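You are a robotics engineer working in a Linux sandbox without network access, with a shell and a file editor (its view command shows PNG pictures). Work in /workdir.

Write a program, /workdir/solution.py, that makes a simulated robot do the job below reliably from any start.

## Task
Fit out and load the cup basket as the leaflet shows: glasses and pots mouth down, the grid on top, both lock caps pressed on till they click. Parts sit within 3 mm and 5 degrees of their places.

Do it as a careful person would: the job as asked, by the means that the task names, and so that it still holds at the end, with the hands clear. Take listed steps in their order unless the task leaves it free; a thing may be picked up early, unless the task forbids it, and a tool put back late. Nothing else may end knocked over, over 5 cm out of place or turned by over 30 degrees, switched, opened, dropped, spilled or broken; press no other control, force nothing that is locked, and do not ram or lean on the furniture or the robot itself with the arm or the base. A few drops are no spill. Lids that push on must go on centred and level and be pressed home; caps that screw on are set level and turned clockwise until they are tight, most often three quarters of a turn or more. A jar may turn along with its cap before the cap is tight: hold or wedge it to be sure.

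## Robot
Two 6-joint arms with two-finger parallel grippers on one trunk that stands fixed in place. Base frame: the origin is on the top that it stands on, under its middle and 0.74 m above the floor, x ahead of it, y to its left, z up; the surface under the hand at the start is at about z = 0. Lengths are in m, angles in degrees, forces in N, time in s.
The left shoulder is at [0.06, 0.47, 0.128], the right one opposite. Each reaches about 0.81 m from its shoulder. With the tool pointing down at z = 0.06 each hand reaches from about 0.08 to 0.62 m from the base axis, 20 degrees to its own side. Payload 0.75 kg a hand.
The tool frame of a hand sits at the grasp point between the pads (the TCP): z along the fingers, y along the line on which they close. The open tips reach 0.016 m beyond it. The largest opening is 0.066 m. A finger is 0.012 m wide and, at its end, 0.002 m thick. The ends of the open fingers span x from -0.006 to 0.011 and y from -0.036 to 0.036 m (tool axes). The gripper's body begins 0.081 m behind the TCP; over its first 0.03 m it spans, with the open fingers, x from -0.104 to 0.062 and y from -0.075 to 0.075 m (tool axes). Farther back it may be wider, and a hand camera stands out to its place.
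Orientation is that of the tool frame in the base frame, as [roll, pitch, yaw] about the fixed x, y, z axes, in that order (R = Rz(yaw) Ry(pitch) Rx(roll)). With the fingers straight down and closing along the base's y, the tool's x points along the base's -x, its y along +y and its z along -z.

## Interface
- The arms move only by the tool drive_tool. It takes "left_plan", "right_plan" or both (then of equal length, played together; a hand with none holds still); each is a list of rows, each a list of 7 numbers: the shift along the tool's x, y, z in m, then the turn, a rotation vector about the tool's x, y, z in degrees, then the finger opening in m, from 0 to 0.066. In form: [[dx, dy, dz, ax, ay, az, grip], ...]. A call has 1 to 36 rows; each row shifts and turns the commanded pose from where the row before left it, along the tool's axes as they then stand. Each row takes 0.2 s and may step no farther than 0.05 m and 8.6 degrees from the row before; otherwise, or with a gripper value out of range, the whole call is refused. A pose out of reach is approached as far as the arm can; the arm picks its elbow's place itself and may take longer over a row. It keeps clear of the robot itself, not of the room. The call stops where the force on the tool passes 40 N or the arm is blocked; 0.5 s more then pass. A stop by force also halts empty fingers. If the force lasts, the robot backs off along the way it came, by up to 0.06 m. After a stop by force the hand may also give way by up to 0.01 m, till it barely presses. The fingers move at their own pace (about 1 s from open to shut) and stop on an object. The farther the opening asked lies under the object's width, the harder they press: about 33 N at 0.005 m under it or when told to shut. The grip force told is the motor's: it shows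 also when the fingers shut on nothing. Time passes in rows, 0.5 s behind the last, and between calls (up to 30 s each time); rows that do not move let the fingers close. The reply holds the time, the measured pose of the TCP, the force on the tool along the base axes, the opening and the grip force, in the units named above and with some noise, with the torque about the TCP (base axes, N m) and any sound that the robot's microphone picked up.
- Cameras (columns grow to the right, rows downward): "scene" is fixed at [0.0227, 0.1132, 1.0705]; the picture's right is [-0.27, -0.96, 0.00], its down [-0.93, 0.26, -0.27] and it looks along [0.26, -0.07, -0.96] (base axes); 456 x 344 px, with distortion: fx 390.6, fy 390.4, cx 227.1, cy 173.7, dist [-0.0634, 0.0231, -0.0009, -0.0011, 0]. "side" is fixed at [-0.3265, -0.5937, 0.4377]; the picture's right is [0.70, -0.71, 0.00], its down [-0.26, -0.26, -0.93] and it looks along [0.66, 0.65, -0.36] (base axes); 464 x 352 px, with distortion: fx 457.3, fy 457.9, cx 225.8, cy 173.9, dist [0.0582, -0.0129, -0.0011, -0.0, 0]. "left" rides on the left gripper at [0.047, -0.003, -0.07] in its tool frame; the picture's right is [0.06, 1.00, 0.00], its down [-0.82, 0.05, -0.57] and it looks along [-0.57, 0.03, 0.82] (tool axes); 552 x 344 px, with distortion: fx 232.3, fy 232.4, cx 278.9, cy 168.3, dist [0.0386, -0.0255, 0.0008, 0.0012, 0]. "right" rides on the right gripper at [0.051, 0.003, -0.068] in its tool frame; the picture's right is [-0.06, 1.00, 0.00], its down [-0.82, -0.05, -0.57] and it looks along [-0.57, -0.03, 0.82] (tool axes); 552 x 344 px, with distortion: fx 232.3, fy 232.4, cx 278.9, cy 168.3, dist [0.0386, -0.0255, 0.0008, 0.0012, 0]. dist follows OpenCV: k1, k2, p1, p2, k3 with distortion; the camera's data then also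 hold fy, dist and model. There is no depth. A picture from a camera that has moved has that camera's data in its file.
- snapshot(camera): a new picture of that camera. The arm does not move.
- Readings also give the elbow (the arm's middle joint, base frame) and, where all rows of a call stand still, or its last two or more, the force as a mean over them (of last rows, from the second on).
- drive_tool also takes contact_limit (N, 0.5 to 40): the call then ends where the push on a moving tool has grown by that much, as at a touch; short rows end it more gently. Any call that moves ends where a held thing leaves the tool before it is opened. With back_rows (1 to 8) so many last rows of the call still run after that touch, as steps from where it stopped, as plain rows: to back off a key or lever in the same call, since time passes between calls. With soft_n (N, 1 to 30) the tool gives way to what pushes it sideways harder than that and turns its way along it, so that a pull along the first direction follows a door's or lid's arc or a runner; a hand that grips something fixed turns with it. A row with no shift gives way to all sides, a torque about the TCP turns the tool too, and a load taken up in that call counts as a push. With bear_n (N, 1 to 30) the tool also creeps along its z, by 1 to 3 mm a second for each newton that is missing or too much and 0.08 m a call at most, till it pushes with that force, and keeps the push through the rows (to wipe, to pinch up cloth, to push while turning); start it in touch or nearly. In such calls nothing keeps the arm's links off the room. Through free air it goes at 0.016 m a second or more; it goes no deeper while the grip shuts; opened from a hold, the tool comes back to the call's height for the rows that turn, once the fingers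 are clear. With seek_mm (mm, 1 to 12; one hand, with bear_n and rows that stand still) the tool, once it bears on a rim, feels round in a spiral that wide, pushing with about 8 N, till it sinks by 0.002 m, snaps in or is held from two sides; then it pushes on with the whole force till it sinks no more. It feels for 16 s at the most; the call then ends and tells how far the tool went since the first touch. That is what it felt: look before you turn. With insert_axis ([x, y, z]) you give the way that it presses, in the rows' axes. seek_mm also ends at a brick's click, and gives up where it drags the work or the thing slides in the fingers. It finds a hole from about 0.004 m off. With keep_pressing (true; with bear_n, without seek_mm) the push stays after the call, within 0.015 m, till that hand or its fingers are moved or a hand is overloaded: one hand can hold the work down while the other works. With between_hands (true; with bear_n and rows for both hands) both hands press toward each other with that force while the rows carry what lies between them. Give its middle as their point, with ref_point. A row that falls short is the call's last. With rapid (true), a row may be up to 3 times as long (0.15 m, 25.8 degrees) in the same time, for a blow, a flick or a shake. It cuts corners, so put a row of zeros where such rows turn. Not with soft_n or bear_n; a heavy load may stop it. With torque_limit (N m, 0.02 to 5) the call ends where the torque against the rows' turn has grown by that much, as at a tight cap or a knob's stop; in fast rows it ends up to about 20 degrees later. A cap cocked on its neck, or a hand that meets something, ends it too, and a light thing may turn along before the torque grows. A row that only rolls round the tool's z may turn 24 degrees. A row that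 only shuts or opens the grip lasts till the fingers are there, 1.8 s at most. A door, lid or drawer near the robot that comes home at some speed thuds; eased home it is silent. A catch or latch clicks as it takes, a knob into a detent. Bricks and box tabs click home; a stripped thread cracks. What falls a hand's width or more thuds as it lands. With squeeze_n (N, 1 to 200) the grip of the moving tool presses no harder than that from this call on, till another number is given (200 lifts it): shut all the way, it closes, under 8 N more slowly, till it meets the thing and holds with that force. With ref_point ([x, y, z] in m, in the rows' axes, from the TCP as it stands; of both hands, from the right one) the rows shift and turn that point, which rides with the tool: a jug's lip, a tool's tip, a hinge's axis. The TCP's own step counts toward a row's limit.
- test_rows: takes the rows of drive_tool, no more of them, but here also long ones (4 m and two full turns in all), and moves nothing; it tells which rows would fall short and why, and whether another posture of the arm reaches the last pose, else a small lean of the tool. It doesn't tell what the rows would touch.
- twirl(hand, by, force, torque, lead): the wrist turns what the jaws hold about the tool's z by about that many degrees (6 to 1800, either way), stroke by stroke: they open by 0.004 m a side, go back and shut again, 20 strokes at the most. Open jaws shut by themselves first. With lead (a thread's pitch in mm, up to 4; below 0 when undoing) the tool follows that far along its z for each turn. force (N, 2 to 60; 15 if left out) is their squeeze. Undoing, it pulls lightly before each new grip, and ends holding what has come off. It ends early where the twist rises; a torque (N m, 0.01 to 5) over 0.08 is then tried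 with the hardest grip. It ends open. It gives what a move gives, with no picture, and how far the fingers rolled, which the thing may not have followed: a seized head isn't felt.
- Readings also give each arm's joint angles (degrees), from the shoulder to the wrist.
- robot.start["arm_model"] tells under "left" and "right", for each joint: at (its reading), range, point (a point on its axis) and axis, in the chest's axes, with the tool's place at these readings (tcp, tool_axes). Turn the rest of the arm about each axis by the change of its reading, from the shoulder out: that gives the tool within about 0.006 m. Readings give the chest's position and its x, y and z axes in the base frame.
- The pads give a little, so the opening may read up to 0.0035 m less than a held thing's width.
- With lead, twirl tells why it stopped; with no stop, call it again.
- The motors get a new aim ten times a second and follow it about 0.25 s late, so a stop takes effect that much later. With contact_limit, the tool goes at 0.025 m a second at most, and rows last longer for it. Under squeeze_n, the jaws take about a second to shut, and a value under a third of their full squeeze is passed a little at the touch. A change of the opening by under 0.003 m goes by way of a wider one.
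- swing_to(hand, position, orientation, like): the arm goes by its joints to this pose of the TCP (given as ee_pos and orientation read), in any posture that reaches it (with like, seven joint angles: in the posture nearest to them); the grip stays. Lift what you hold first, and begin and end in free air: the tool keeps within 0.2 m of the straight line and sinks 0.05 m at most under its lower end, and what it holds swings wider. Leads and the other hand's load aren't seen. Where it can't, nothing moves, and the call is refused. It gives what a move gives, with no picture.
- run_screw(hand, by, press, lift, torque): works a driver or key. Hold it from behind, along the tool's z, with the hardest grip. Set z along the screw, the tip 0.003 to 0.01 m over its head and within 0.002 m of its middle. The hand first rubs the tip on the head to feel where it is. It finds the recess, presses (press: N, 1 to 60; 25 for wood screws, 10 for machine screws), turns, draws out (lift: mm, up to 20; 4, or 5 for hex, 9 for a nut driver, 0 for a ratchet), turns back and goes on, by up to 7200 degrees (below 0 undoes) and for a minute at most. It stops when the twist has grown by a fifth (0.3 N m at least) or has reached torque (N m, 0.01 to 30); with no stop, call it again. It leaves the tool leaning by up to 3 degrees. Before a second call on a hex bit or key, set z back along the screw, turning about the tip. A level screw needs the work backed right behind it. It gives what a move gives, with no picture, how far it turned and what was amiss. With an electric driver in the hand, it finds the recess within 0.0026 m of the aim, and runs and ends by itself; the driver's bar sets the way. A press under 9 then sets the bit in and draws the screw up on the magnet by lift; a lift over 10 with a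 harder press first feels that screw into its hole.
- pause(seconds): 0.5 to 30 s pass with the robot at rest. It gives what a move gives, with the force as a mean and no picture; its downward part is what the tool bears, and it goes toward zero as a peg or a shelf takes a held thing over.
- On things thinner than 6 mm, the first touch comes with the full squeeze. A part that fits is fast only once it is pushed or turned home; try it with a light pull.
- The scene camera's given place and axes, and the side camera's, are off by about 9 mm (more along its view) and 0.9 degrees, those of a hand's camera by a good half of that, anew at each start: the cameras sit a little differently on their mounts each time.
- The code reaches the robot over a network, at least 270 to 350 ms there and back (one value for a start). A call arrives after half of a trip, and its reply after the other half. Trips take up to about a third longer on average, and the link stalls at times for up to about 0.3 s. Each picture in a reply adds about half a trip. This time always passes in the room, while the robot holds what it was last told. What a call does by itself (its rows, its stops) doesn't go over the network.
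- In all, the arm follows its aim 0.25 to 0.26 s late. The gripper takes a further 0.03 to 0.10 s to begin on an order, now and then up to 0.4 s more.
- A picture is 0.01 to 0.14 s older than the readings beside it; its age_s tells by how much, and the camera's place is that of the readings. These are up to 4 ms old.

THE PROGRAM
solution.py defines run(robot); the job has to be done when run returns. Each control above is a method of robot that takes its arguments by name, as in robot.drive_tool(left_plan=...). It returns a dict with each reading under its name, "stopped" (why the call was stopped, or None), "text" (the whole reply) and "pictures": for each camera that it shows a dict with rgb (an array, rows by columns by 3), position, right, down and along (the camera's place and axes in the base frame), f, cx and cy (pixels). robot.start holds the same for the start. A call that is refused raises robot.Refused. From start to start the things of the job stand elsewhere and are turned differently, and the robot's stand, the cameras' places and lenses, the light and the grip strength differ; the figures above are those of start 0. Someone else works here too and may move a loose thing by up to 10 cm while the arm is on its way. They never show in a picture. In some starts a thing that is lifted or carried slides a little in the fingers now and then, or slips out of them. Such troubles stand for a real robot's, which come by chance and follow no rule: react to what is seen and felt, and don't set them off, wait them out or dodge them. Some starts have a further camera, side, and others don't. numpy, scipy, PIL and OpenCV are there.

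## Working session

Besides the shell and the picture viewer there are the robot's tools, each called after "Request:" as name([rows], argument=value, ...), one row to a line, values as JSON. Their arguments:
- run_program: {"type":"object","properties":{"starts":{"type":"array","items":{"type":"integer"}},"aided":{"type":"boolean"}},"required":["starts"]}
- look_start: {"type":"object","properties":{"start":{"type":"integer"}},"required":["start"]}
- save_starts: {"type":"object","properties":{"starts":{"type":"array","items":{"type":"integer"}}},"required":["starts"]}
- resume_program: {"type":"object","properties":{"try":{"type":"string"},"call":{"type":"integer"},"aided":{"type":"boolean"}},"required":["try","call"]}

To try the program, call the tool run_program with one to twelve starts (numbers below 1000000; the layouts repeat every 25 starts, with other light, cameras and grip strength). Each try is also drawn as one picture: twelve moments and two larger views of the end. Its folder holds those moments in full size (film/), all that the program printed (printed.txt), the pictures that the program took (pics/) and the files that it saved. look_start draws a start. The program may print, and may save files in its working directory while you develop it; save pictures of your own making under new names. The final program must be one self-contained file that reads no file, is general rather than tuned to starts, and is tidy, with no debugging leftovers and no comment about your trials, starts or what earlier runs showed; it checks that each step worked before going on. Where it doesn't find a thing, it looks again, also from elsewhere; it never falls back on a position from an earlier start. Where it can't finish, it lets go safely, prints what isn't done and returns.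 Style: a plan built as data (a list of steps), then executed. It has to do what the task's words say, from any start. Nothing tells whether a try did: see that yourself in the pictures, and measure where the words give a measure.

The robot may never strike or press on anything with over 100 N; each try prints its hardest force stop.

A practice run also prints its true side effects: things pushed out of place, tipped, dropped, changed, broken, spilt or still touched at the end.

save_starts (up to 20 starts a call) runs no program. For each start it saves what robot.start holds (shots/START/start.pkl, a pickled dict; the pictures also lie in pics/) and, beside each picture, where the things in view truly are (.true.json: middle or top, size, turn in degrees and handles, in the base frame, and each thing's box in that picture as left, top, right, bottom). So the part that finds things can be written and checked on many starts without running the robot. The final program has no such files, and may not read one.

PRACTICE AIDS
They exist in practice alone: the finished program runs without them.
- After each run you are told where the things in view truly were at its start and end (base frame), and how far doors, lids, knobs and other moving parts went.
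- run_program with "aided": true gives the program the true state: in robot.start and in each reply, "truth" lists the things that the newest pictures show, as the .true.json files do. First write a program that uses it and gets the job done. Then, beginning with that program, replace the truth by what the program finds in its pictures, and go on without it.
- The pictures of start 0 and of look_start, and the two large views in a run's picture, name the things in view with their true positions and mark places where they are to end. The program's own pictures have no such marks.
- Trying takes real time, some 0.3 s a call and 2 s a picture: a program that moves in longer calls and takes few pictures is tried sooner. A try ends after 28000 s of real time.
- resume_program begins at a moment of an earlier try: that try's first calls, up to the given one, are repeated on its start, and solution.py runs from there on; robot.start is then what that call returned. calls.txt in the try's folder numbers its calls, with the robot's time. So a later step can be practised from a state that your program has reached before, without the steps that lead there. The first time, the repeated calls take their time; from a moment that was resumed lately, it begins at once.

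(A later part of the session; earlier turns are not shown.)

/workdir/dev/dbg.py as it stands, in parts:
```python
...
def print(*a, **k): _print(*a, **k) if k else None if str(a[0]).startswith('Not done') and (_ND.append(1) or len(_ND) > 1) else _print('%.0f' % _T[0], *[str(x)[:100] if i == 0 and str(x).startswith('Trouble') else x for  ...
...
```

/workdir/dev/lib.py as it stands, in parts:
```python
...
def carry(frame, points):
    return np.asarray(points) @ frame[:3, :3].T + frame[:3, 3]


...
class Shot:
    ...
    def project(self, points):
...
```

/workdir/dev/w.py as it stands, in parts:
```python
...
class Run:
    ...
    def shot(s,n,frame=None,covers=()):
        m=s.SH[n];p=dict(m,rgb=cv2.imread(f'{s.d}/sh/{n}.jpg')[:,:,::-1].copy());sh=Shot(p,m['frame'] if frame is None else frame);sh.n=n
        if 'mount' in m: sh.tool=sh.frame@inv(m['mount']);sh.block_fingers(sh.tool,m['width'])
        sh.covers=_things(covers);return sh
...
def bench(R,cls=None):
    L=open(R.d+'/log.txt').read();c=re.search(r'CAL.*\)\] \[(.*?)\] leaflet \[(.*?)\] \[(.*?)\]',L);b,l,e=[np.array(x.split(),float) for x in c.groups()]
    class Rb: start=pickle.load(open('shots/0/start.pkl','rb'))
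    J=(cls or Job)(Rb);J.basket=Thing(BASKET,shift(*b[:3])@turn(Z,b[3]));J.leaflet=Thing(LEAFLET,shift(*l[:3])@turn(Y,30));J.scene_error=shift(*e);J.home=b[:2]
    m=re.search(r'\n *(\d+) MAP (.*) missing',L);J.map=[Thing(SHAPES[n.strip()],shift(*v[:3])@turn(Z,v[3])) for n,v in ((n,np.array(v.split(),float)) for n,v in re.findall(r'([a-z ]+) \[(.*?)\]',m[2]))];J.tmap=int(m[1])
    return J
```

Request:
run_program(starts=[113,88,114,115,116,117,118,119,110,136,137,104], aided=true)

```text
start 113: the program ran to its end; ended at 1176 s after 726 calls; force stops 0; side effects: none; picture: runs/037_start113/film.png
truly, at the start (base frame, m): 
truly, at the end (base frame, m): cup basket middle [0.326, 0.031, 0.048], turned 17.0 degrees; long divider middle [0.316, 0.062, 0.03], turned 17.0 degrees; cross divider middle [0.359, 0.041, 0.03], turned -73.0 degrees; long divider middle [0.335, 0.001, 0.03], turned 17.0 degrees; cross divider middle [0.293, 0.021, 0.03], turned -73.0 degrees; shot glass middle [0.345, -0.029, 0.038], turned 86.0 degrees; shot glass middle [0.279, -0.049, 0.038], turned 154.0 degrees; shot glass middle [0.41, -0.01, 0.038], turned 155.0 degrees; sauce pot middle [0.326, 0.032, 0.035], turned -179.0 degrees; sauce pot middle [0.391, 0.052, 0.035], turned 101.0 degrees; sauce pot middle [0.261, 0.012, 0.035], turned -157.0 degrees; cream pot middle [0.242, 0.072, 0.036], turned 180.0 degrees; cream pot middle [0.306, 0.094, 0.036], turned 174.0 degrees; cream pot middle [0.372, 0.114, 0.036], turned 34.0 degrees; cover grid middle [0.326, 0.031, 0.091], turned 17.0 degrees; lock cap middle [0.218, -0.002, 0.091], turned -121.0 degrees
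586 slide [ -9. -18.]
1175 end t=1175 cpu=72 shots=253

start 88: the program ran to its end; ended at 1180 s after 699 calls; force stops 0; side effects: none; picture: runs/037_start88/film.png
truly, at the start (base frame, m): 
truly, at the end (base frame, m): cup basket middle [0.327, 0.032, 0.048], turned 17.0 degrees; long divider middle [0.318, 0.063, 0.03], turned 17.0 degrees; cross divider middle [0.36, 0.042, 0.03], turned -73.0 degrees; long divider middle [0.337, 0.002, 0.03], turned 17.0 degrees; cross divider middle [0.295, 0.022, 0.03], turned -73.0 degrees; shot glass middle [0.346, -0.028, 0.038], turned 118.0 degrees; shot glass middle [0.282, -0.048, 0.038], turned 157.0 degrees; shot glass middle [0.411, -0.009, 0.038], turned 155.0 degrees; sauce pot middle [0.326, 0.033, 0.035], turned 167.0 degrees; sauce pot middle [0.262, 0.012, 0.035], turned 71.0 degrees; sauce pot middle [0.391, 0.054, 0.035], turned 84.0 degrees; cream pot middle [0.243, 0.073, 0.036], turned -180.0 degrees; cream pot middle [0.308, 0.094, 0.036], turned 178.0 degrees; cream pot middle [0.374, 0.114, 0.036], turned 139.0 degrees; cover grid middle [0.328, 0.033, 0.091], turned 18.0 degrees; lock cap middle [0.219, -0.001, 0.091], turned -120.0 degrees
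522 Trouble: the cream pot is not where it was.
600 slide [ -9. -18.]
1180 end t=1180 cpu=75 shots=252

start 114: the program ran to its end; ended at 950 s after 553 calls; force stops 0; side effects: none; picture: runs/037_start114/film.png
truly, at the start (base frame, m): 
truly, at the end (base frame, m): cup basket middle [0.314, -0.012, 0.048], turned -84.0 degrees; long divider middle [0.346, -0.009, 0.03], turned -84.0 degrees; cross divider middle [0.318, -0.047, 0.03], turned -174.0 degrees; long divider middle [0.283, -0.016, 0.03], turned -84.0 degrees; cross divider middle [0.312, 0.021, 0.03], turned 6.0 degrees; shot glass middle [0.25, -0.019, 0.038], turned 26.0 degrees; shot glass middle [0.243, 0.05, 0.038], turned 116.0 degrees; shot glass middle [0.258, -0.086, 0.038], turned 15.0 degrees; sauce pot middle [0.308, 0.055, 0.035], turned 86.0 degrees; sauce pot middle [0.315, -0.013, 0.035], turned 33.0 degrees; sauce pot middle [0.321, -0.08, 0.035], turned 125.0 degrees; cream pot middle [0.379, -0.006, 0.036], turned 93.0 degrees; cream pot middle [0.385, -0.072, 0.036], turned 52.0 degrees; cream pot middle [0.371, 0.062, 0.036], turned 89.0 degrees; cover grid middle [0.314, -0.013, 0.091], turned -84.0 degrees; lock cap middle [0.326, -0.125, 0.091], turned -2.0 degrees
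950 end t=950 cpu=61 shots=206

start 115: the program ran to its end; ended at 1047 s after 629 calls; force stops 0; side effects: none; picture: runs/037_start115/film.png
truly, at the start (base frame, m): 
truly, at the end (base frame, m): cup basket middle [0.323, 0.01, 0.048], turned 90.0 degrees; long divider middle [0.355, 0.01, 0.03], turned 90.0 degrees; cross divider middle [0.324, -0.025, 0.03], turned -180.0 degrees; long divider middle [0.291, 0.01, 0.03], turned 90.0 degrees; cross divider middle [0.323, 0.043, 0.03], turned -180.0 degrees; shot glass middle [0.258, 0.01, 0.038], turned 54.0 degrees; shot glass middle [0.258, 0.079, 0.038], turned 117.0 degrees; shot glass middle [0.259, -0.058, 0.038], turned 16.0 degrees; sauce pot middle [0.321, 0.079, 0.035], turned 153.0 degrees; sauce pot middle [0.322, -0.059, 0.035], turned -148.0 degrees; sauce pot middle [0.322, 0.011, 0.035], turned 151.0 degrees; cream pot middle [0.386, 0.078, 0.036], turned 117.0 degrees; cream pot middle [0.386, -0.058, 0.036], turned 80.0 degrees; cream pot middle [0.386, 0.011, 0.036], turned -7.0 degrees; cover grid middle [0.322, 0.01, 0.091], turned 90.0 degrees; lock cap middle [0.323, -0.103, 0.091], turned 116.0 degrees
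426 Trouble: a cream pot does not sit right.
1047 end t=1047 cpu=63 shots=236

start 116: the program ran to its end; ended at 1021 s after 610 calls; force stops 0; side effects: none; picture: runs/037_start116/film.png
truly, at the start (base frame, m): 
truly, at the end (base frame, m): cup basket middle [0.365, 0.057, 0.048], turned 8.0 degrees; long divider middle [0.36, 0.088, 0.03], turned 8.0 degrees; cross divider middle [0.399, 0.061, 0.03], turned -82.0 degrees; long divider middle [0.37, 0.025, 0.03], turned 8.0 degrees; cross divider middle [0.331, 0.051, 0.03], turned -81.0 degrees; shot glass middle [0.442, 0.004, 0.038], turned 36.0 degrees; shot glass middle [0.308, -0.016, 0.038], turned 170.0 degrees; shot glass middle [0.374, -0.006, 0.038], turned -170.0 degrees; sauce pot middle [0.366, 0.056, 0.035], turned 42.0 degrees; sauce pot middle [0.432, 0.067, 0.035], turned 14.0 degrees; sauce pot middle [0.298, 0.047, 0.035], turned 106.0 degrees; cream pot middle [0.288, 0.11, 0.036], turned 91.0 degrees; cream pot middle [0.423, 0.129, 0.036], turned 155.0 degrees; cream pot middle [0.355, 0.121, 0.036], turned 147.0 degrees; cover grid middle [0.365, 0.057, 0.091], turned 9.0 degrees; lock cap middle [0.253, 0.04, 0.091], turned 21.0 degrees
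1021 end t=1021 cpu=69 shots=220

start 117: the program ran to its end; ended at 970 s after 591 calls; force stops 0; side effects: none; picture: runs/037_start117/film.png
truly, at the start (base frame, m): 
truly, at the end (base frame, m): cup basket middle [0.362, 0.036, 0.048], turned -88.0 degrees; long divider middle [0.394, 0.037, 0.03], turned -88.0 degrees; cross divider middle [0.362, 0.002, 0.03], turned 2.0 degrees; long divider middle [0.33, 0.035, 0.03], turned -88.0 degrees; cross divider middle [0.361, 0.07, 0.03], turned 2.0 degrees; shot glass middle [0.3, -0.034, 0.038], turned 22.0 degrees; shot glass middle [0.297, 0.102, 0.038], turned 125.0 degrees; shot glass middle [0.298, 0.034, 0.038], turned 81.0 degrees; sauce pot middle [0.361, 0.037, 0.035], turned 98.0 degrees; sauce pot middle [0.364, -0.032, 0.035], turned 54.0 degrees; sauce pot middle [0.359, 0.103, 0.035], turned 118.0 degrees; cream pot middle [0.423, 0.106, 0.036], turned 13.0 degrees; cream pot middle [0.428, -0.03, 0.036], turned 74.0 degrees; cream pot middle [0.426, 0.039, 0.036], turned 90.0 degrees; cover grid middle [0.361, 0.036, 0.091], turned -88.0 degrees; lock cap middle [0.365, -0.077, 0.091], turned 174.0 degrees
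747 Trouble: a shot glass does not sit right.
970 end t=970 cpu=60 shots=221

start 118: the program ran to its end; ended at 998 s after 623 calls; force stops 0; side effects: none; picture: runs/037_start118/film.png
truly, at the start (base frame, m): 
truly, at the end (base frame, m): cup basket middle [0.308, -0.008, 0.048], turned -90.0 degrees; long divider middle [0.34, -0.008, 0.03], turned -90.0 degrees; cross divider middle [0.309, -0.043, 0.03], turned 0.0 degrees; long divider middle [0.276, -0.008, 0.03], turned -90.0 degrees; cross divider middle [0.308, 0.026, 0.03], turned 0.0 degrees; shot glass middle [0.244, -0.008, 0.038], turned 53.0 degrees; shot glass middle [0.243, 0.06, 0.038], turned 96.0 degrees; shot glass middle [0.244, -0.075, 0.038], turned 112.0 degrees; sauce pot middle [0.307, 0.06, 0.035], turned 99.0 degrees; sauce pot middle [0.309, -0.075, 0.035], turned 60.0 degrees; sauce pot middle [0.308, -0.007, 0.035], turned 82.0 degrees; cream pot middle [0.373, -0.075, 0.036], turned 96.0 degrees; cream pot middle [0.372, 0.061, 0.036], turned 43.0 degrees; cream pot middle [0.372, -0.008, 0.036], turned 131.0 degrees; cover grid middle [0.308, -0.007, 0.091], turned 90.0 degrees; lock cap middle [0.308, -0.121, 0.091], turned -16.0 degrees
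860 Trouble: the place of the grid is out of reach.
997 end t=997 cpu=52 shots=226

start 119: the program ran to its end; ended at 1070 s after 658 calls; force stops 0; side effects: none; picture: runs/037_start119/film.png
truly, at the start (base frame, m): 
truly, at the end (base frame, m): cup basket middle [0.414, -0.01, 0.048], turned -87.0 degrees; long divider middle [0.446, -0.008, 0.03], turned -87.0 degrees; cross divider middle [0.415, -0.044, 0.03], turned 3.0 degrees; long divider middle [0.382, -0.011, 0.03], turned -87.0 degrees; cross divider middle [0.412, 0.024, 0.03], turned 3.0 degrees; shot glass middle [0.35, -0.013, 0.038], turned 23.0 degrees; shot glass middle [0.346, 0.056, 0.038], turned 119.0 degrees; shot glass middle [0.354, -0.08, 0.038], turned 44.0 degrees; sauce pot middle [0.411, 0.057, 0.035], turned 115.0 degrees; sauce pot middle [0.417, -0.078, 0.035], turned 109.0 degrees; sauce pot middle [0.414, -0.009, 0.035], turned 168.0 degrees; cream pot middle [0.474, 0.061, 0.036], turned 84.0 degrees; cream pot middle [0.481, -0.075, 0.036], turned 141.0 degrees; cream pot middle [0.478, -0.005, 0.036], turned 18.0 degrees; cover grid middle [0.415, -0.01, 0.091], turned -87.0 degrees; lock cap middle [0.409, 0.103, 0.091], turned -12.0 degrees
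226 slide [-18.  40.]
398 slide [ -2. -32.]
547 Trouble: something is in the way of the right hand.
1070 end t=1070 cpu=64 shots=225

start 110: the program ran to its end; ended at 875 s after 543 calls; force stops 0; side effects: none; picture: runs/037_start110/film.png
truly, at the start (base frame, m): cup basket middle [0.384, 0.018, 0.048], turned 93.0 degrees; long divider middle [0.462, 0.312, 0.03], turned -105.0 degrees; cross divider middle [0.52, 0.296, 0.03], turned -105.0 degrees; long divider middle [0.491, 0.304, 0.03], turned -105.0 degrees; cross divider middle [0.549, 0.288, 0.03], turned -105.0 degrees; shot glass middle [0.229, -0.075, 0.033], turned 57.0 degrees; shot glass middle [0.38, -0.351, 0.033], turned 88.0 degrees; shot glass middle [0.478, -0.257, 0.033], turned 90.0 degrees; sauce pot middle [0.244, -0.225, 0.03], turned 68.0 degrees; sauce pot middle [0.395, -0.191, 0.03], turned 85.0 degrees; sauce pot middle [0.488, -0.343, 0.03], turned 57.0 degrees; cream pot middle [0.266, -0.368, 0.031], turned 63.0 degrees; cream pot middle [0.367, -0.271, 0.031], turned 99.0 degrees; cream pot middle [0.468, -0.164, 0.031], turned 116.0 degrees; cover grid middle [0.257, 0.328, 0.017], turned -3.0 degrees; lock cap middle [0.232, -0.294, 0.011], turned -75.0 degrees
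truly, at the end (base frame, m): cup basket middle [0.383, 0.018, 0.048], turned 93.0 degrees; long divider middle [0.416, 0.02, 0.03], turned -87.0 degrees; cross divider middle [0.386, -0.016, 0.03], turned 3.0 degrees; long divider middle [0.352, 0.016, 0.03], turned -87.0 degrees; cross divider middle [0.382, 0.052, 0.03], turned 3.0 degrees; shot glass middle [0.324, -0.052, 0.038], turned -2.0 degrees; shot glass middle [0.317, 0.083, 0.038], turned 123.0 degrees; shot glass middle [0.32, 0.014, 0.038], turned 94.0 degrees; sauce pot middle [0.379, 0.086, 0.035], turned 67.0 degrees; sauce pot middle [0.383, 0.019, 0.035], turned 87.0 degrees; sauce pot middle [0.388, -0.049, 0.035], turned 59.0 degrees; cream pot middle [0.443, 0.09, 0.036], turned 22.0 degrees; cream pot middle [0.448, 0.023, 0.036], turned 43.0 degrees; cream pot middle [0.452, -0.046, 0.036], turned 164.0 degrees; cover grid middle [0.384, 0.017, 0.091], turned -87.0 degrees; lock cap middle [0.39, -0.095, 0.091], turned -27.0 degrees
875 end t=875 cpu=62 shots=205

start 136: the program ran to its end; ended at 1415 s after 736 calls; force stops 0; side effects: none; picture: runs/037_start136/film.png
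truly, at the start (base frame, m): 
truly, at the end (base frame, m): cup basket middle [0.39, -0.051, 0.048], turned -94.0 degrees; long divider middle [0.422, -0.054, 0.03], turned -94.0 degrees; cross divider middle [0.388, -0.085, 0.03], turned -4.0 degrees; long divider middle [0.358, -0.049, 0.03], turned -94.0 degrees; cross divider middle [0.392, -0.017, 0.03], turned -4.0 degrees; shot glass middle [0.33, 0.022, 0.038], turned 75.0 degrees; shot glass middle [0.326, -0.046, 0.038], turned 82.0 degrees; shot glass middle [0.322, -0.115, 0.038], turned -13.0 degrees; sauce pot middle [0.395, 0.017, 0.035], turned 127.0 degrees; sauce pot middle [0.384, -0.119, 0.035], turned 133.0 degrees; sauce pot middle [0.39, -0.05, 0.035], turned -152.0 degrees; cream pot middle [0.449, -0.124, 0.036], turned 104.0 degrees; cream pot middle [0.454, -0.055, 0.036], turned 98.0 degrees; cream pot middle [0.459, 0.011, 0.036], turned 64.0 degrees; cover grid middle [0.39, -0.051, 0.091], turned 86.0 degrees; lock cap middle [0.398, 0.062, 0.091], turned 78.0 degrees
348 slide [-21.  62.]
501 slide [ 15. -57.]
625 Trouble: no cream pot is found.
794 Trouble: the right arm stopped: stopped in row 9 (right hand): the held thing left the tool; the com
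1324 Trouble: the lock cap is not where it was.
1415 end t=1415 cpu=132 shots=269

start 137: the program ran to its end; ended at 1235 s after 690 calls; force stops 0; side effects: none; picture: runs/037_start137/film.png
truly, at the start (base frame, m): 
truly, at the end (base frame, m): cup basket middle [0.354, -0.011, 0.048], turned -92.0 degrees; long divider middle [0.386, -0.012, 0.03], turned -92.0 degrees; cross divider middle [0.353, -0.045, 0.03], turned -2.0 degrees; long divider middle [0.322, -0.01, 0.03], turned -92.0 degrees; cross divider middle [0.356, 0.023, 0.03], turned -2.0 degrees; shot glass middle [0.293, 0.059, 0.038], turned 84.0 degrees; shot glass middle [0.291, -0.009, 0.038], turned 83.0 degrees; shot glass middle [0.289, -0.077, 0.038], turned 38.0 degrees; sauce pot middle [0.356, 0.058, 0.035], turned 133.0 degrees; sauce pot middle [0.354, -0.01, 0.035], turned 113.0 degrees; sauce pot middle [0.352, -0.078, 0.035], turned -150.0 degrees; cream pot middle [0.416, -0.08, 0.036], turned 37.0 degrees; cream pot middle [0.419, 0.057, 0.036], turned 107.0 degrees; cream pot middle [0.418, -0.012, 0.036], turned 64.0 degrees; cover grid middle [0.354, -0.01, 0.091], turned -92.0 degrees; lock cap middle [0.351, -0.124, 0.091], turned -180.0 degrees
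215 slide [-30.  41.]
624 Trouble: the sauce pot is not where it was.
826 Trouble: the right arm stopped: stopped in row 7 (right hand): the held thing left the tool; the com
1005 Trouble: a shot glass does not sit right.
1235 end t=1235 cpu=75 shots=241

start 104: the program ran to its end; ended at 961 s after 578 calls; force stops 0; side effects: none; picture: runs/037_start104/film.png
truly, at the start (base frame, m): 
truly, at the end (base frame, m): cup basket middle [0.371, 0.059, 0.048], turned -78.0 degrees; long divider middle [0.402, 0.066, 0.03], turned -78.0 degrees; cross divider middle [0.379, 0.026, 0.03], turned 12.0 degrees; long divider middle [0.34, 0.052, 0.03], turned -78.0 degrees; cross divider middle [0.365, 0.092, 0.03], turned -168.0 degrees; shot glass middle [0.295, 0.112, 0.038], turned 169.0 degrees; shot glass middle [0.307, 0.046, 0.038], turned 108.0 degrees; shot glass middle [0.322, -0.02, 0.038], turned 37.0 degrees; sauce pot middle [0.385, -0.007, 0.035], turned -149.0 degrees; sauce pot middle [0.37, 0.06, 0.035], turned 93.0 degrees; sauce pot middle [0.356, 0.125, 0.035], turned 140.0 degrees; cream pot middle [0.433, 0.073, 0.036], turned 98.0 degrees; cream pot middle [0.419, 0.139, 0.036], turned 20.0 degrees; cream pot middle [0.447, 0.006, 0.036], turned 124.0 degrees; cover grid middle [0.372, 0.06, 0.091], turned -78.0 degrees; lock cap middle [0.348, 0.17, 0.091], turned -43.0 degrees
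895 Trouble: the lock cap is not where it was.
960 end t=960 cpu=59 shots=213
```

```bash
cd /workdir; ls dev; ls runs/037_start113; for d in runs/037_*; do echo $d $(grep -c HEARD $d/log.txt) $(grep HEARD $d/log.txt | cut -c1-90 | tr '\n' '|'); done
```

```text
an_servo.py
bask.pkl
bask.py
build.py
cal.pkl
cal10.py
capcal.py
crop.py
cupcal.py
cupset.py
dbg.py
e1.py
ed.py
ex_head.py
fing.py
fit0.py
g1.py
g2.py
g3.py
g4.py
g5.py
geo0.py
grid.py
kid.py
kid2.pkl
kid2.py
kid3.py
kin0.py
lib.py
mounts.pkl
pots.pkl
pots.py
pots2.pkl
pots2.py
pots3.pkl
q1.py
r1.pkl
r1.py
r10.py
r2.py
r3.py
r4.py
r5.py
r6.py
r6_0.pkl
r6_1.pkl
r7.py
r8.py
r9.py
s1.py
s10.pkl
s2.py
s3.py
scan.py
show.py
src_v1
src_v2
src_v3
src_v4
src_v5
src_v6
src_v7
st.py
t.py
t1.py
t2.py
t3.py
t4.py
t5.py
t6.py
t7.py
t_cal.py
t_det.py
t_mount.py
t_relay.py
t_servo.py
t_v.py
tmp.py
tumb_100_1025.pkl
tumb_100_337.pkl
tumb_100_754.pkl
tumb_100_863.pkl
tumb_101_360.pkl
tumb_101_681.pkl
tumb_101_709.pkl
tumb_101_745.pkl
tumb_101_768.pkl
tumb_102_318.pkl
tumb_103_322.pkl
tumb_103_615.pkl
tumb_105_304.pkl
tumb_105_622.pkl
tumb_105_833.pkl
tumb_105_939.pkl
tumb_106_310.pkl
tumb_106_591.pkl
u.py
up.pkl
w.py
calls.txt
film
film.png
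fits.pkl
log.txt
pics
printed.txt
sh
solution.py
runs/037_start104 2 874 HEARD heard: snap| 943 HEARD heard: snap|
runs/037_start110 2 816 HEARD heard: snap| 859 HEARD heard: snap|
runs/037_start113 2 1106 HEARD heard: snap|1158 HEARD heard: snap|
runs/037_start114 2 882 HEARD heard: snap| 932 HEARD heard: snap|
runs/037_start115 2 978 HEARD heard: snap|1030 HEARD heard: snap|
runs/037_start116 2 939 HEARD heard: snap|1000 HEARD heard: snap|
runs/037_start117 2 898 HEARD heard: snap| 953 HEARD heard: snap|
runs/037_start118 2 929 HEARD heard: snap| 980 HEARD heard: snap|
runs/037_start119 2 1002 HEARD heard: snap|1052 HEARD heard: snap|
runs/037_start136 2 1300 HEARD heard: snap|1398 HEARD heard: snap|
runs/037_start137 2 1166 HEARD heard: snap|1218 HEARD heard: snap|
runs/037_start88 2 1115 HEARD heard: snap|1162 HEARD heard: snap|
```

Request:
look_start(start=113)

```text
time: 0.0
left_ee_pos: [0.2812, 0.0615, 0.2692]
left_orientation: [179.2, -0.5, 179.7]
left_force: [-0.3, -1.0, 0.1]
left_moment: [-0.01, 0.04, -0.01]
left_grip_width: 0.0661
left_grip_force: 0.1
left_joint angles: [61.6, 25.8, 0.0, 45.4, 0.1, 109.8, 61.2]
left_elbow: [0.1479, 0.308, 0.3719]
right_ee_pos: [0.3645, -0.2023, 0.2254]
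right_orientation: [-179.6, -0.6, -179.6]
right_force: [0.1, -0.9, 0.3]
right_moment: [-0.03, 0.02, 0.03]
right_grip_width: 0.0661
right_grip_force: 0.0
right_joint angles: [41.3, 9.5, 0.0, 78.4, 0.2, 92.9, 40.8]
right_elbow: [0.1419, -0.3991, 0.4139]
chest position: [0.0, -0.0, 0.128]
chest axes: [[1.0, 0.0004, 0.0], [-0.0004, 1.0, 0.0], [0.0, 0.0, 1.0]]
pictures: runs/038_start113/pics/000_scene.png, runs/038_start113/pics/000_right.png, runs/038_start113/pics/000_left.png, runs/038_start113/pics/000_side.png
```

Request:
look_start(start=114)

```text
time: 0.0
left_ee_pos: [0.3463, 0.0633, 0.2229]
left_orientation: [179.2, -0.6, 179.7]
left_force: [-1.0, 0.8, -0.1]
left_moment: [0.02, 0.01, 0.0]
left_grip_width: 0.0659
left_grip_force: 0.0
left_joint angles: [54.8, 32.1, 0.0, 44.0, 0.1, 104.9, 54.4]
left_elbow: [0.1811, 0.298, 0.3499]
right_ee_pos: [0.2964, -0.1926, 0.2922]
right_orientation: [-179.5, -0.5, -179.7]
right_force: [-0.7, -0.2, -0.1]
right_moment: [-0.03, 0.05, 0.05]
right_grip_width: 0.0659
right_grip_force: 0.0
right_joint angles: [49.5, 2.8, 0.0, 74.2, 0.1, 103.6, 49.2]
right_elbow: [0.108, -0.4129, 0.4249]
chest position: [0.0001, -0.0, 0.1278]
chest axes: [[1.0, 0.0004, 0.0], [-0.0004, 1.0, 0.0], [0.0, 0.0, 1.0]]
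pictures: runs/039_start114/pics/000_scene.png, runs/039_start114/pics/000_right.png, runs/039_start114/pics/000_left.png, runs/039_start114/pics/000_side.png
```

```bash
cd /workdir && ./py -c "
import cv2,numpy as np
I=[cv2.imread(f'runs/{r}/pics/000_{c}.png') for r in ('038_start113','039_start114') for c in ('scene','side')]
print([i.shape for i in I])
I=[cv2.resize(i,(900,680),interpolation=cv2.INTER_CUBIC) for i in I]
cv2.imwrite('v/a.png',np.vstack([np.hstack(I[:2]),np.hstack(I[2:])]))
"; ls runs/038_start113/pics
```

```text
[(344, 456, 3), (352, 464, 3), (344, 456, 3), (352, 464, 3)]
000_left.json
000_left.png
000_right.json
000_right.png
000_scene.json
000_scene.png
000_side.json
000_side.png
```

View /workdir/v/a.png

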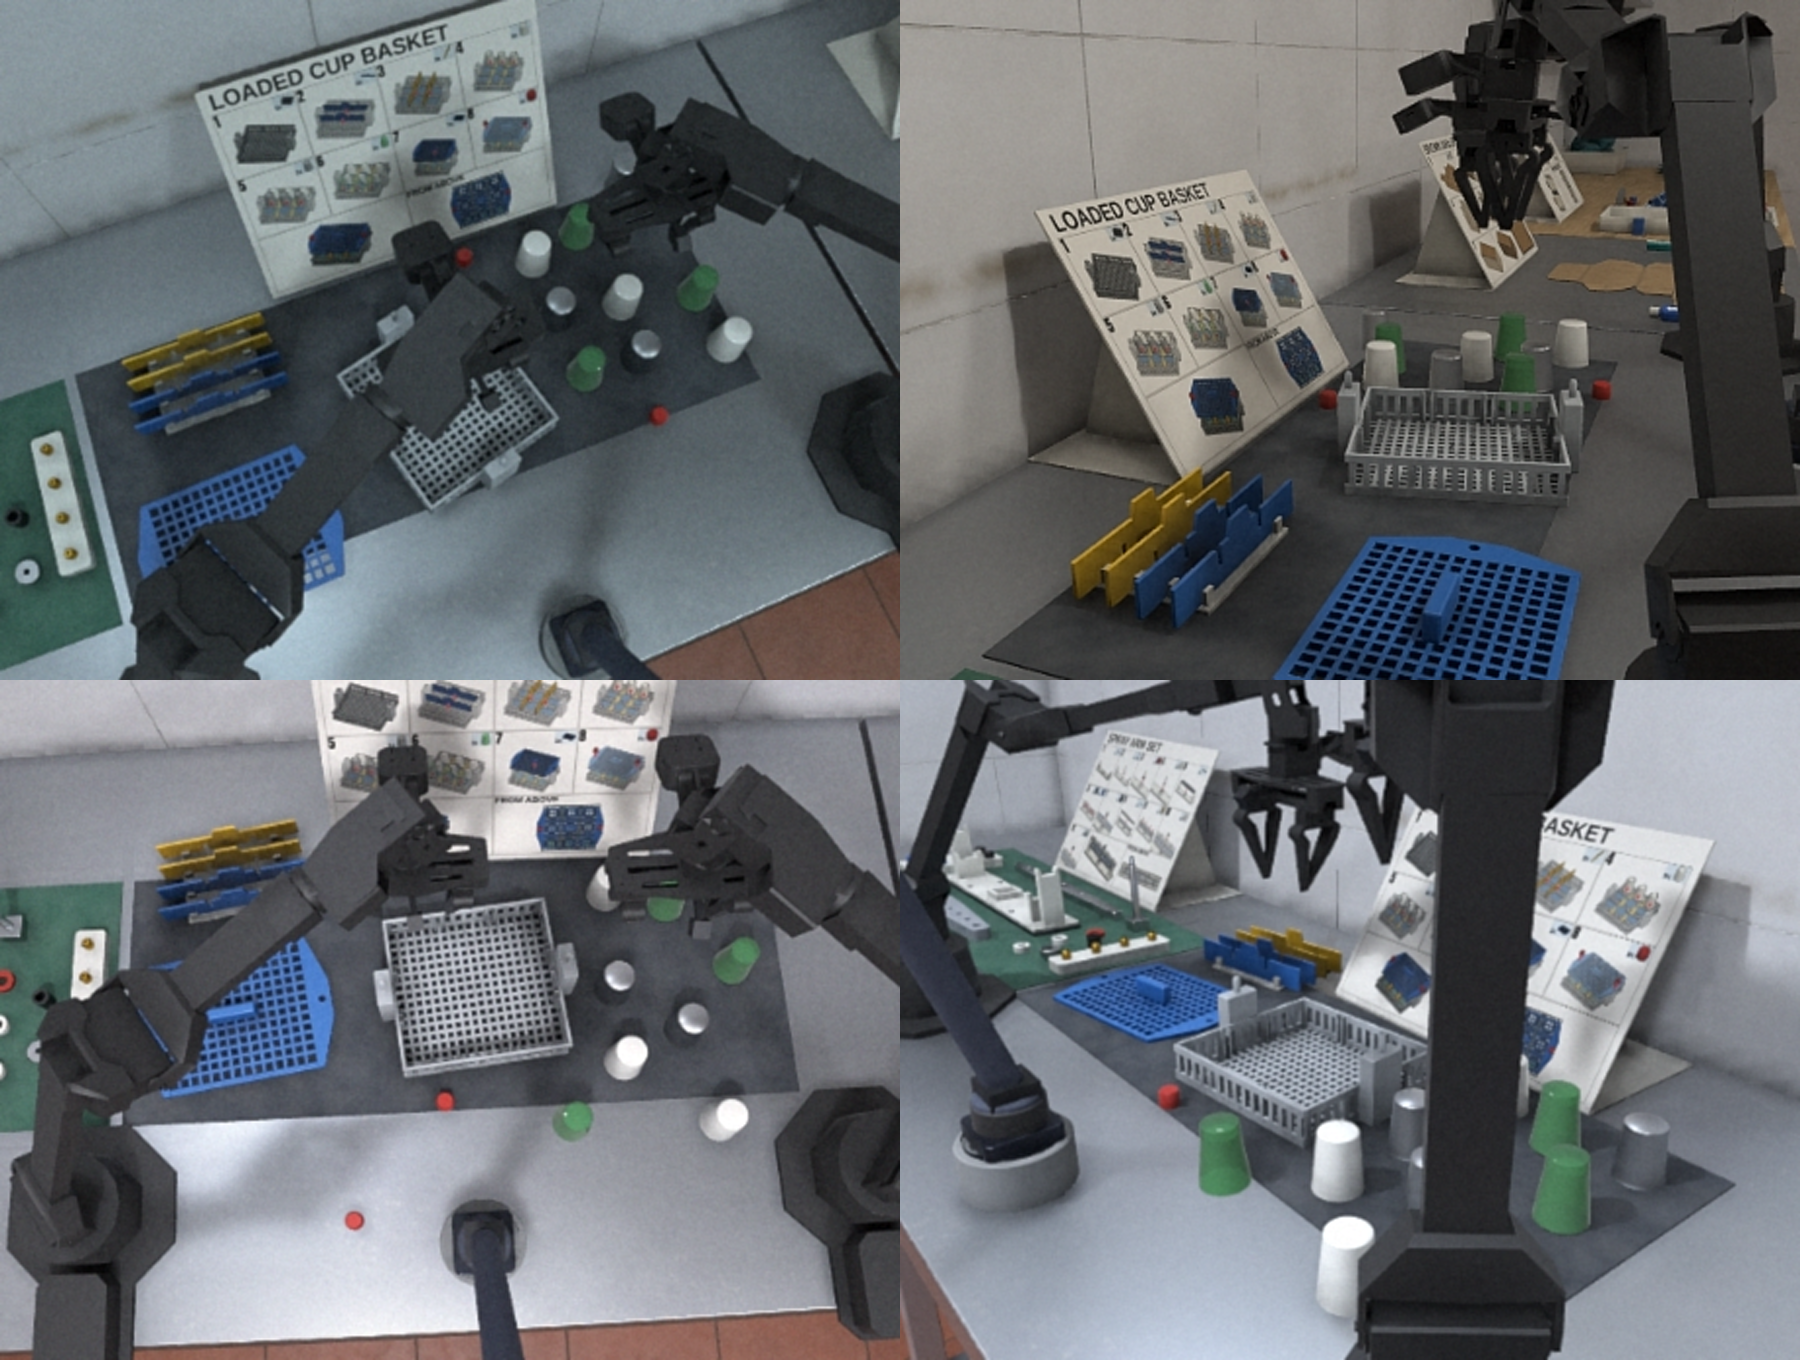

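View /workdir/runs/037_start110/film.png

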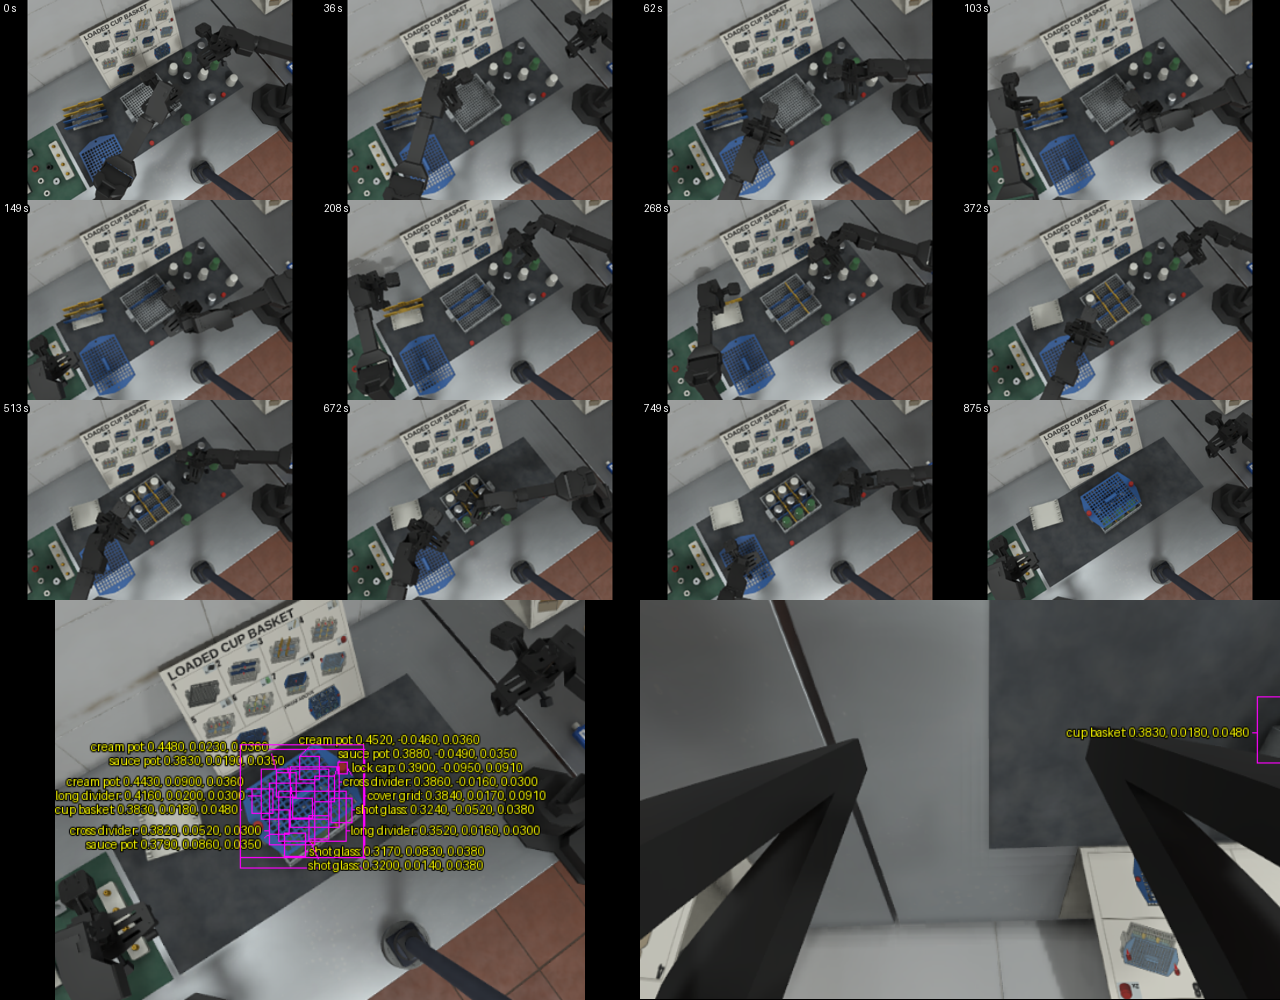

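```bash
cd /workdir && ls start0 start0/pics shots shots/10 shots/10/pics; cat shots/10/pics/000_scene.true.json | head -c 1500; ls runs | head -30
```

```text
shots:
0
1
10
11
12
13
14
15
16
17
18
19
2
3
4
5
6
7
8
9

shots/10:
pics
start.pkl

shots/10/pics:
000_left.json
000_left.png
000_left.true.json
000_right.json
000_right.png
000_right.true.json
000_scene.json
000_scene.png
000_scene.true.json
000_side.json
000_side.png
000_side.true.json

start0:
pics

start0/pics:
000_left.json
000_left.png
000_right.json
000_right.png
000_scene.json
000_scene.png
000_side.json
000_side.png
{"time_s": 0.0, "things": [{"name": "cup basket", "centre": [0.384, 0.018, 0.048], "size": [0.244, 0.196, 0.092], "yaw": 93.0, "tilt": 0, "foot_top_z": [0.002, 0.094], "box": [174, 142, 247, 220]}, {"name": "long divider", "centre": [0.462, 0.312, 0.03], "size": [0.198, 0.004, 0.046], "yaw": -105.0, "tilt": 0, "foot_top_z": [0.007, 0.053], "box": [197, 245, 205, 309]}, {"name": "cross divider", "centre": [0.52, 0.296, 0.03], "size": [0.186, 0.004, 0.046], "yaw": -105.0, "tilt": 0, "foot_top_z": [0.007, 0.053], "box": [178, 245, 187, 305]}, {"name": "long divider", "centre": [0.491, 0.304, 0.03], "size": [0.198, 0.004, 0.046], "yaw": -105.0, "tilt": 0, "foot_top_z": [0.007, 0.053], "box": [187, 244, 196, 308]}, {"name": "cross divider", "centre": [0.549, 0.288, 0.03], "size": [0.186, 0.004, 0.046], "yaw": -105.0, "tilt": 0, "foot_top_z": [0.007, 0.053], "box": [168, 244, 178, 304]}, {"name": "shot glass", "centre": [0.229, -0.075, 0.033], "size": [0.048, 0.046, 0.062], "yaw": 57.0, "tilt": 180, "foot_top_z": [0.002, 0.064], "box": [244, 139, 258, 156]}, {"name": "shot glass", "centre": [0.38, -0.351, 0.033], "size": [0.048, 0.046, 0.062], "yaw": 88.0, "tilt": 180, "foot_top_z": [0.002, 0.064],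 "box": [187, 69, 201, 89]}, {"name": "shot glass", "centre": [0.478, -0.257, 0.033], "size": [0.048, 0.046, 0.062], "yaw": 90.0, "tilt": 180, "foot_top_z": [0.002, 0.064], "box": [163, 99, 178, 118]}, {"name": "sauce pot", "centre": [0.244, -0.225, 0.03], "size": [0.048, 0.046, 0.056], "001_start0
003_start0
004_start10
005_start10
005_start35
005_start60
006_start0
006_start1
006_start12
006_start13
006_start14
006_start16
006_start2
006_start3
006_start4
006_start5
006_start7
006_start9
007_start13
007_start7
008_start7
009_start3
010_start11
010_start16
010_start3
010_start7
011_start11
011_start3
011_start7
012_start11
```

```bash
cd /workdir && cat > dev/q2.py <<'E'
from w import *
ims=[]
for r in ('037_start115','037_start118'):
    R=Run(r);J=bench(R)
    idx=[i for i,m in enumerate(R.SH) if 'mount' in m]
    for n in (idx[3],idx[7],idx[11],idx[15]):
        sh=R.shot(n);c=sh.project(carry(J.basket.frame,30*Z))
        im=cv2.getRectSubPix(sh.picture['rgb'],(290,220),tuple(map(float,c)))
        ims.append(cv2.resize(im,None,fx=3,fy=3,interpolation=cv2.INTER_CUBIC)[::-1,::-1])
a=np.vstack([np.hstack([ims[i],ims[i+4]]) for i in (0,1)]);b=np.vstack([np.hstack([ims[i],ims[i+4]]) for i in (2,3)])
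cv2.imwrite('v/a.png',a[:,:,::-1]);cv2.imwrite('v/b.png',b[:,:,::-1])
E
./py dev/q2.py
```

```text
(no output)
```

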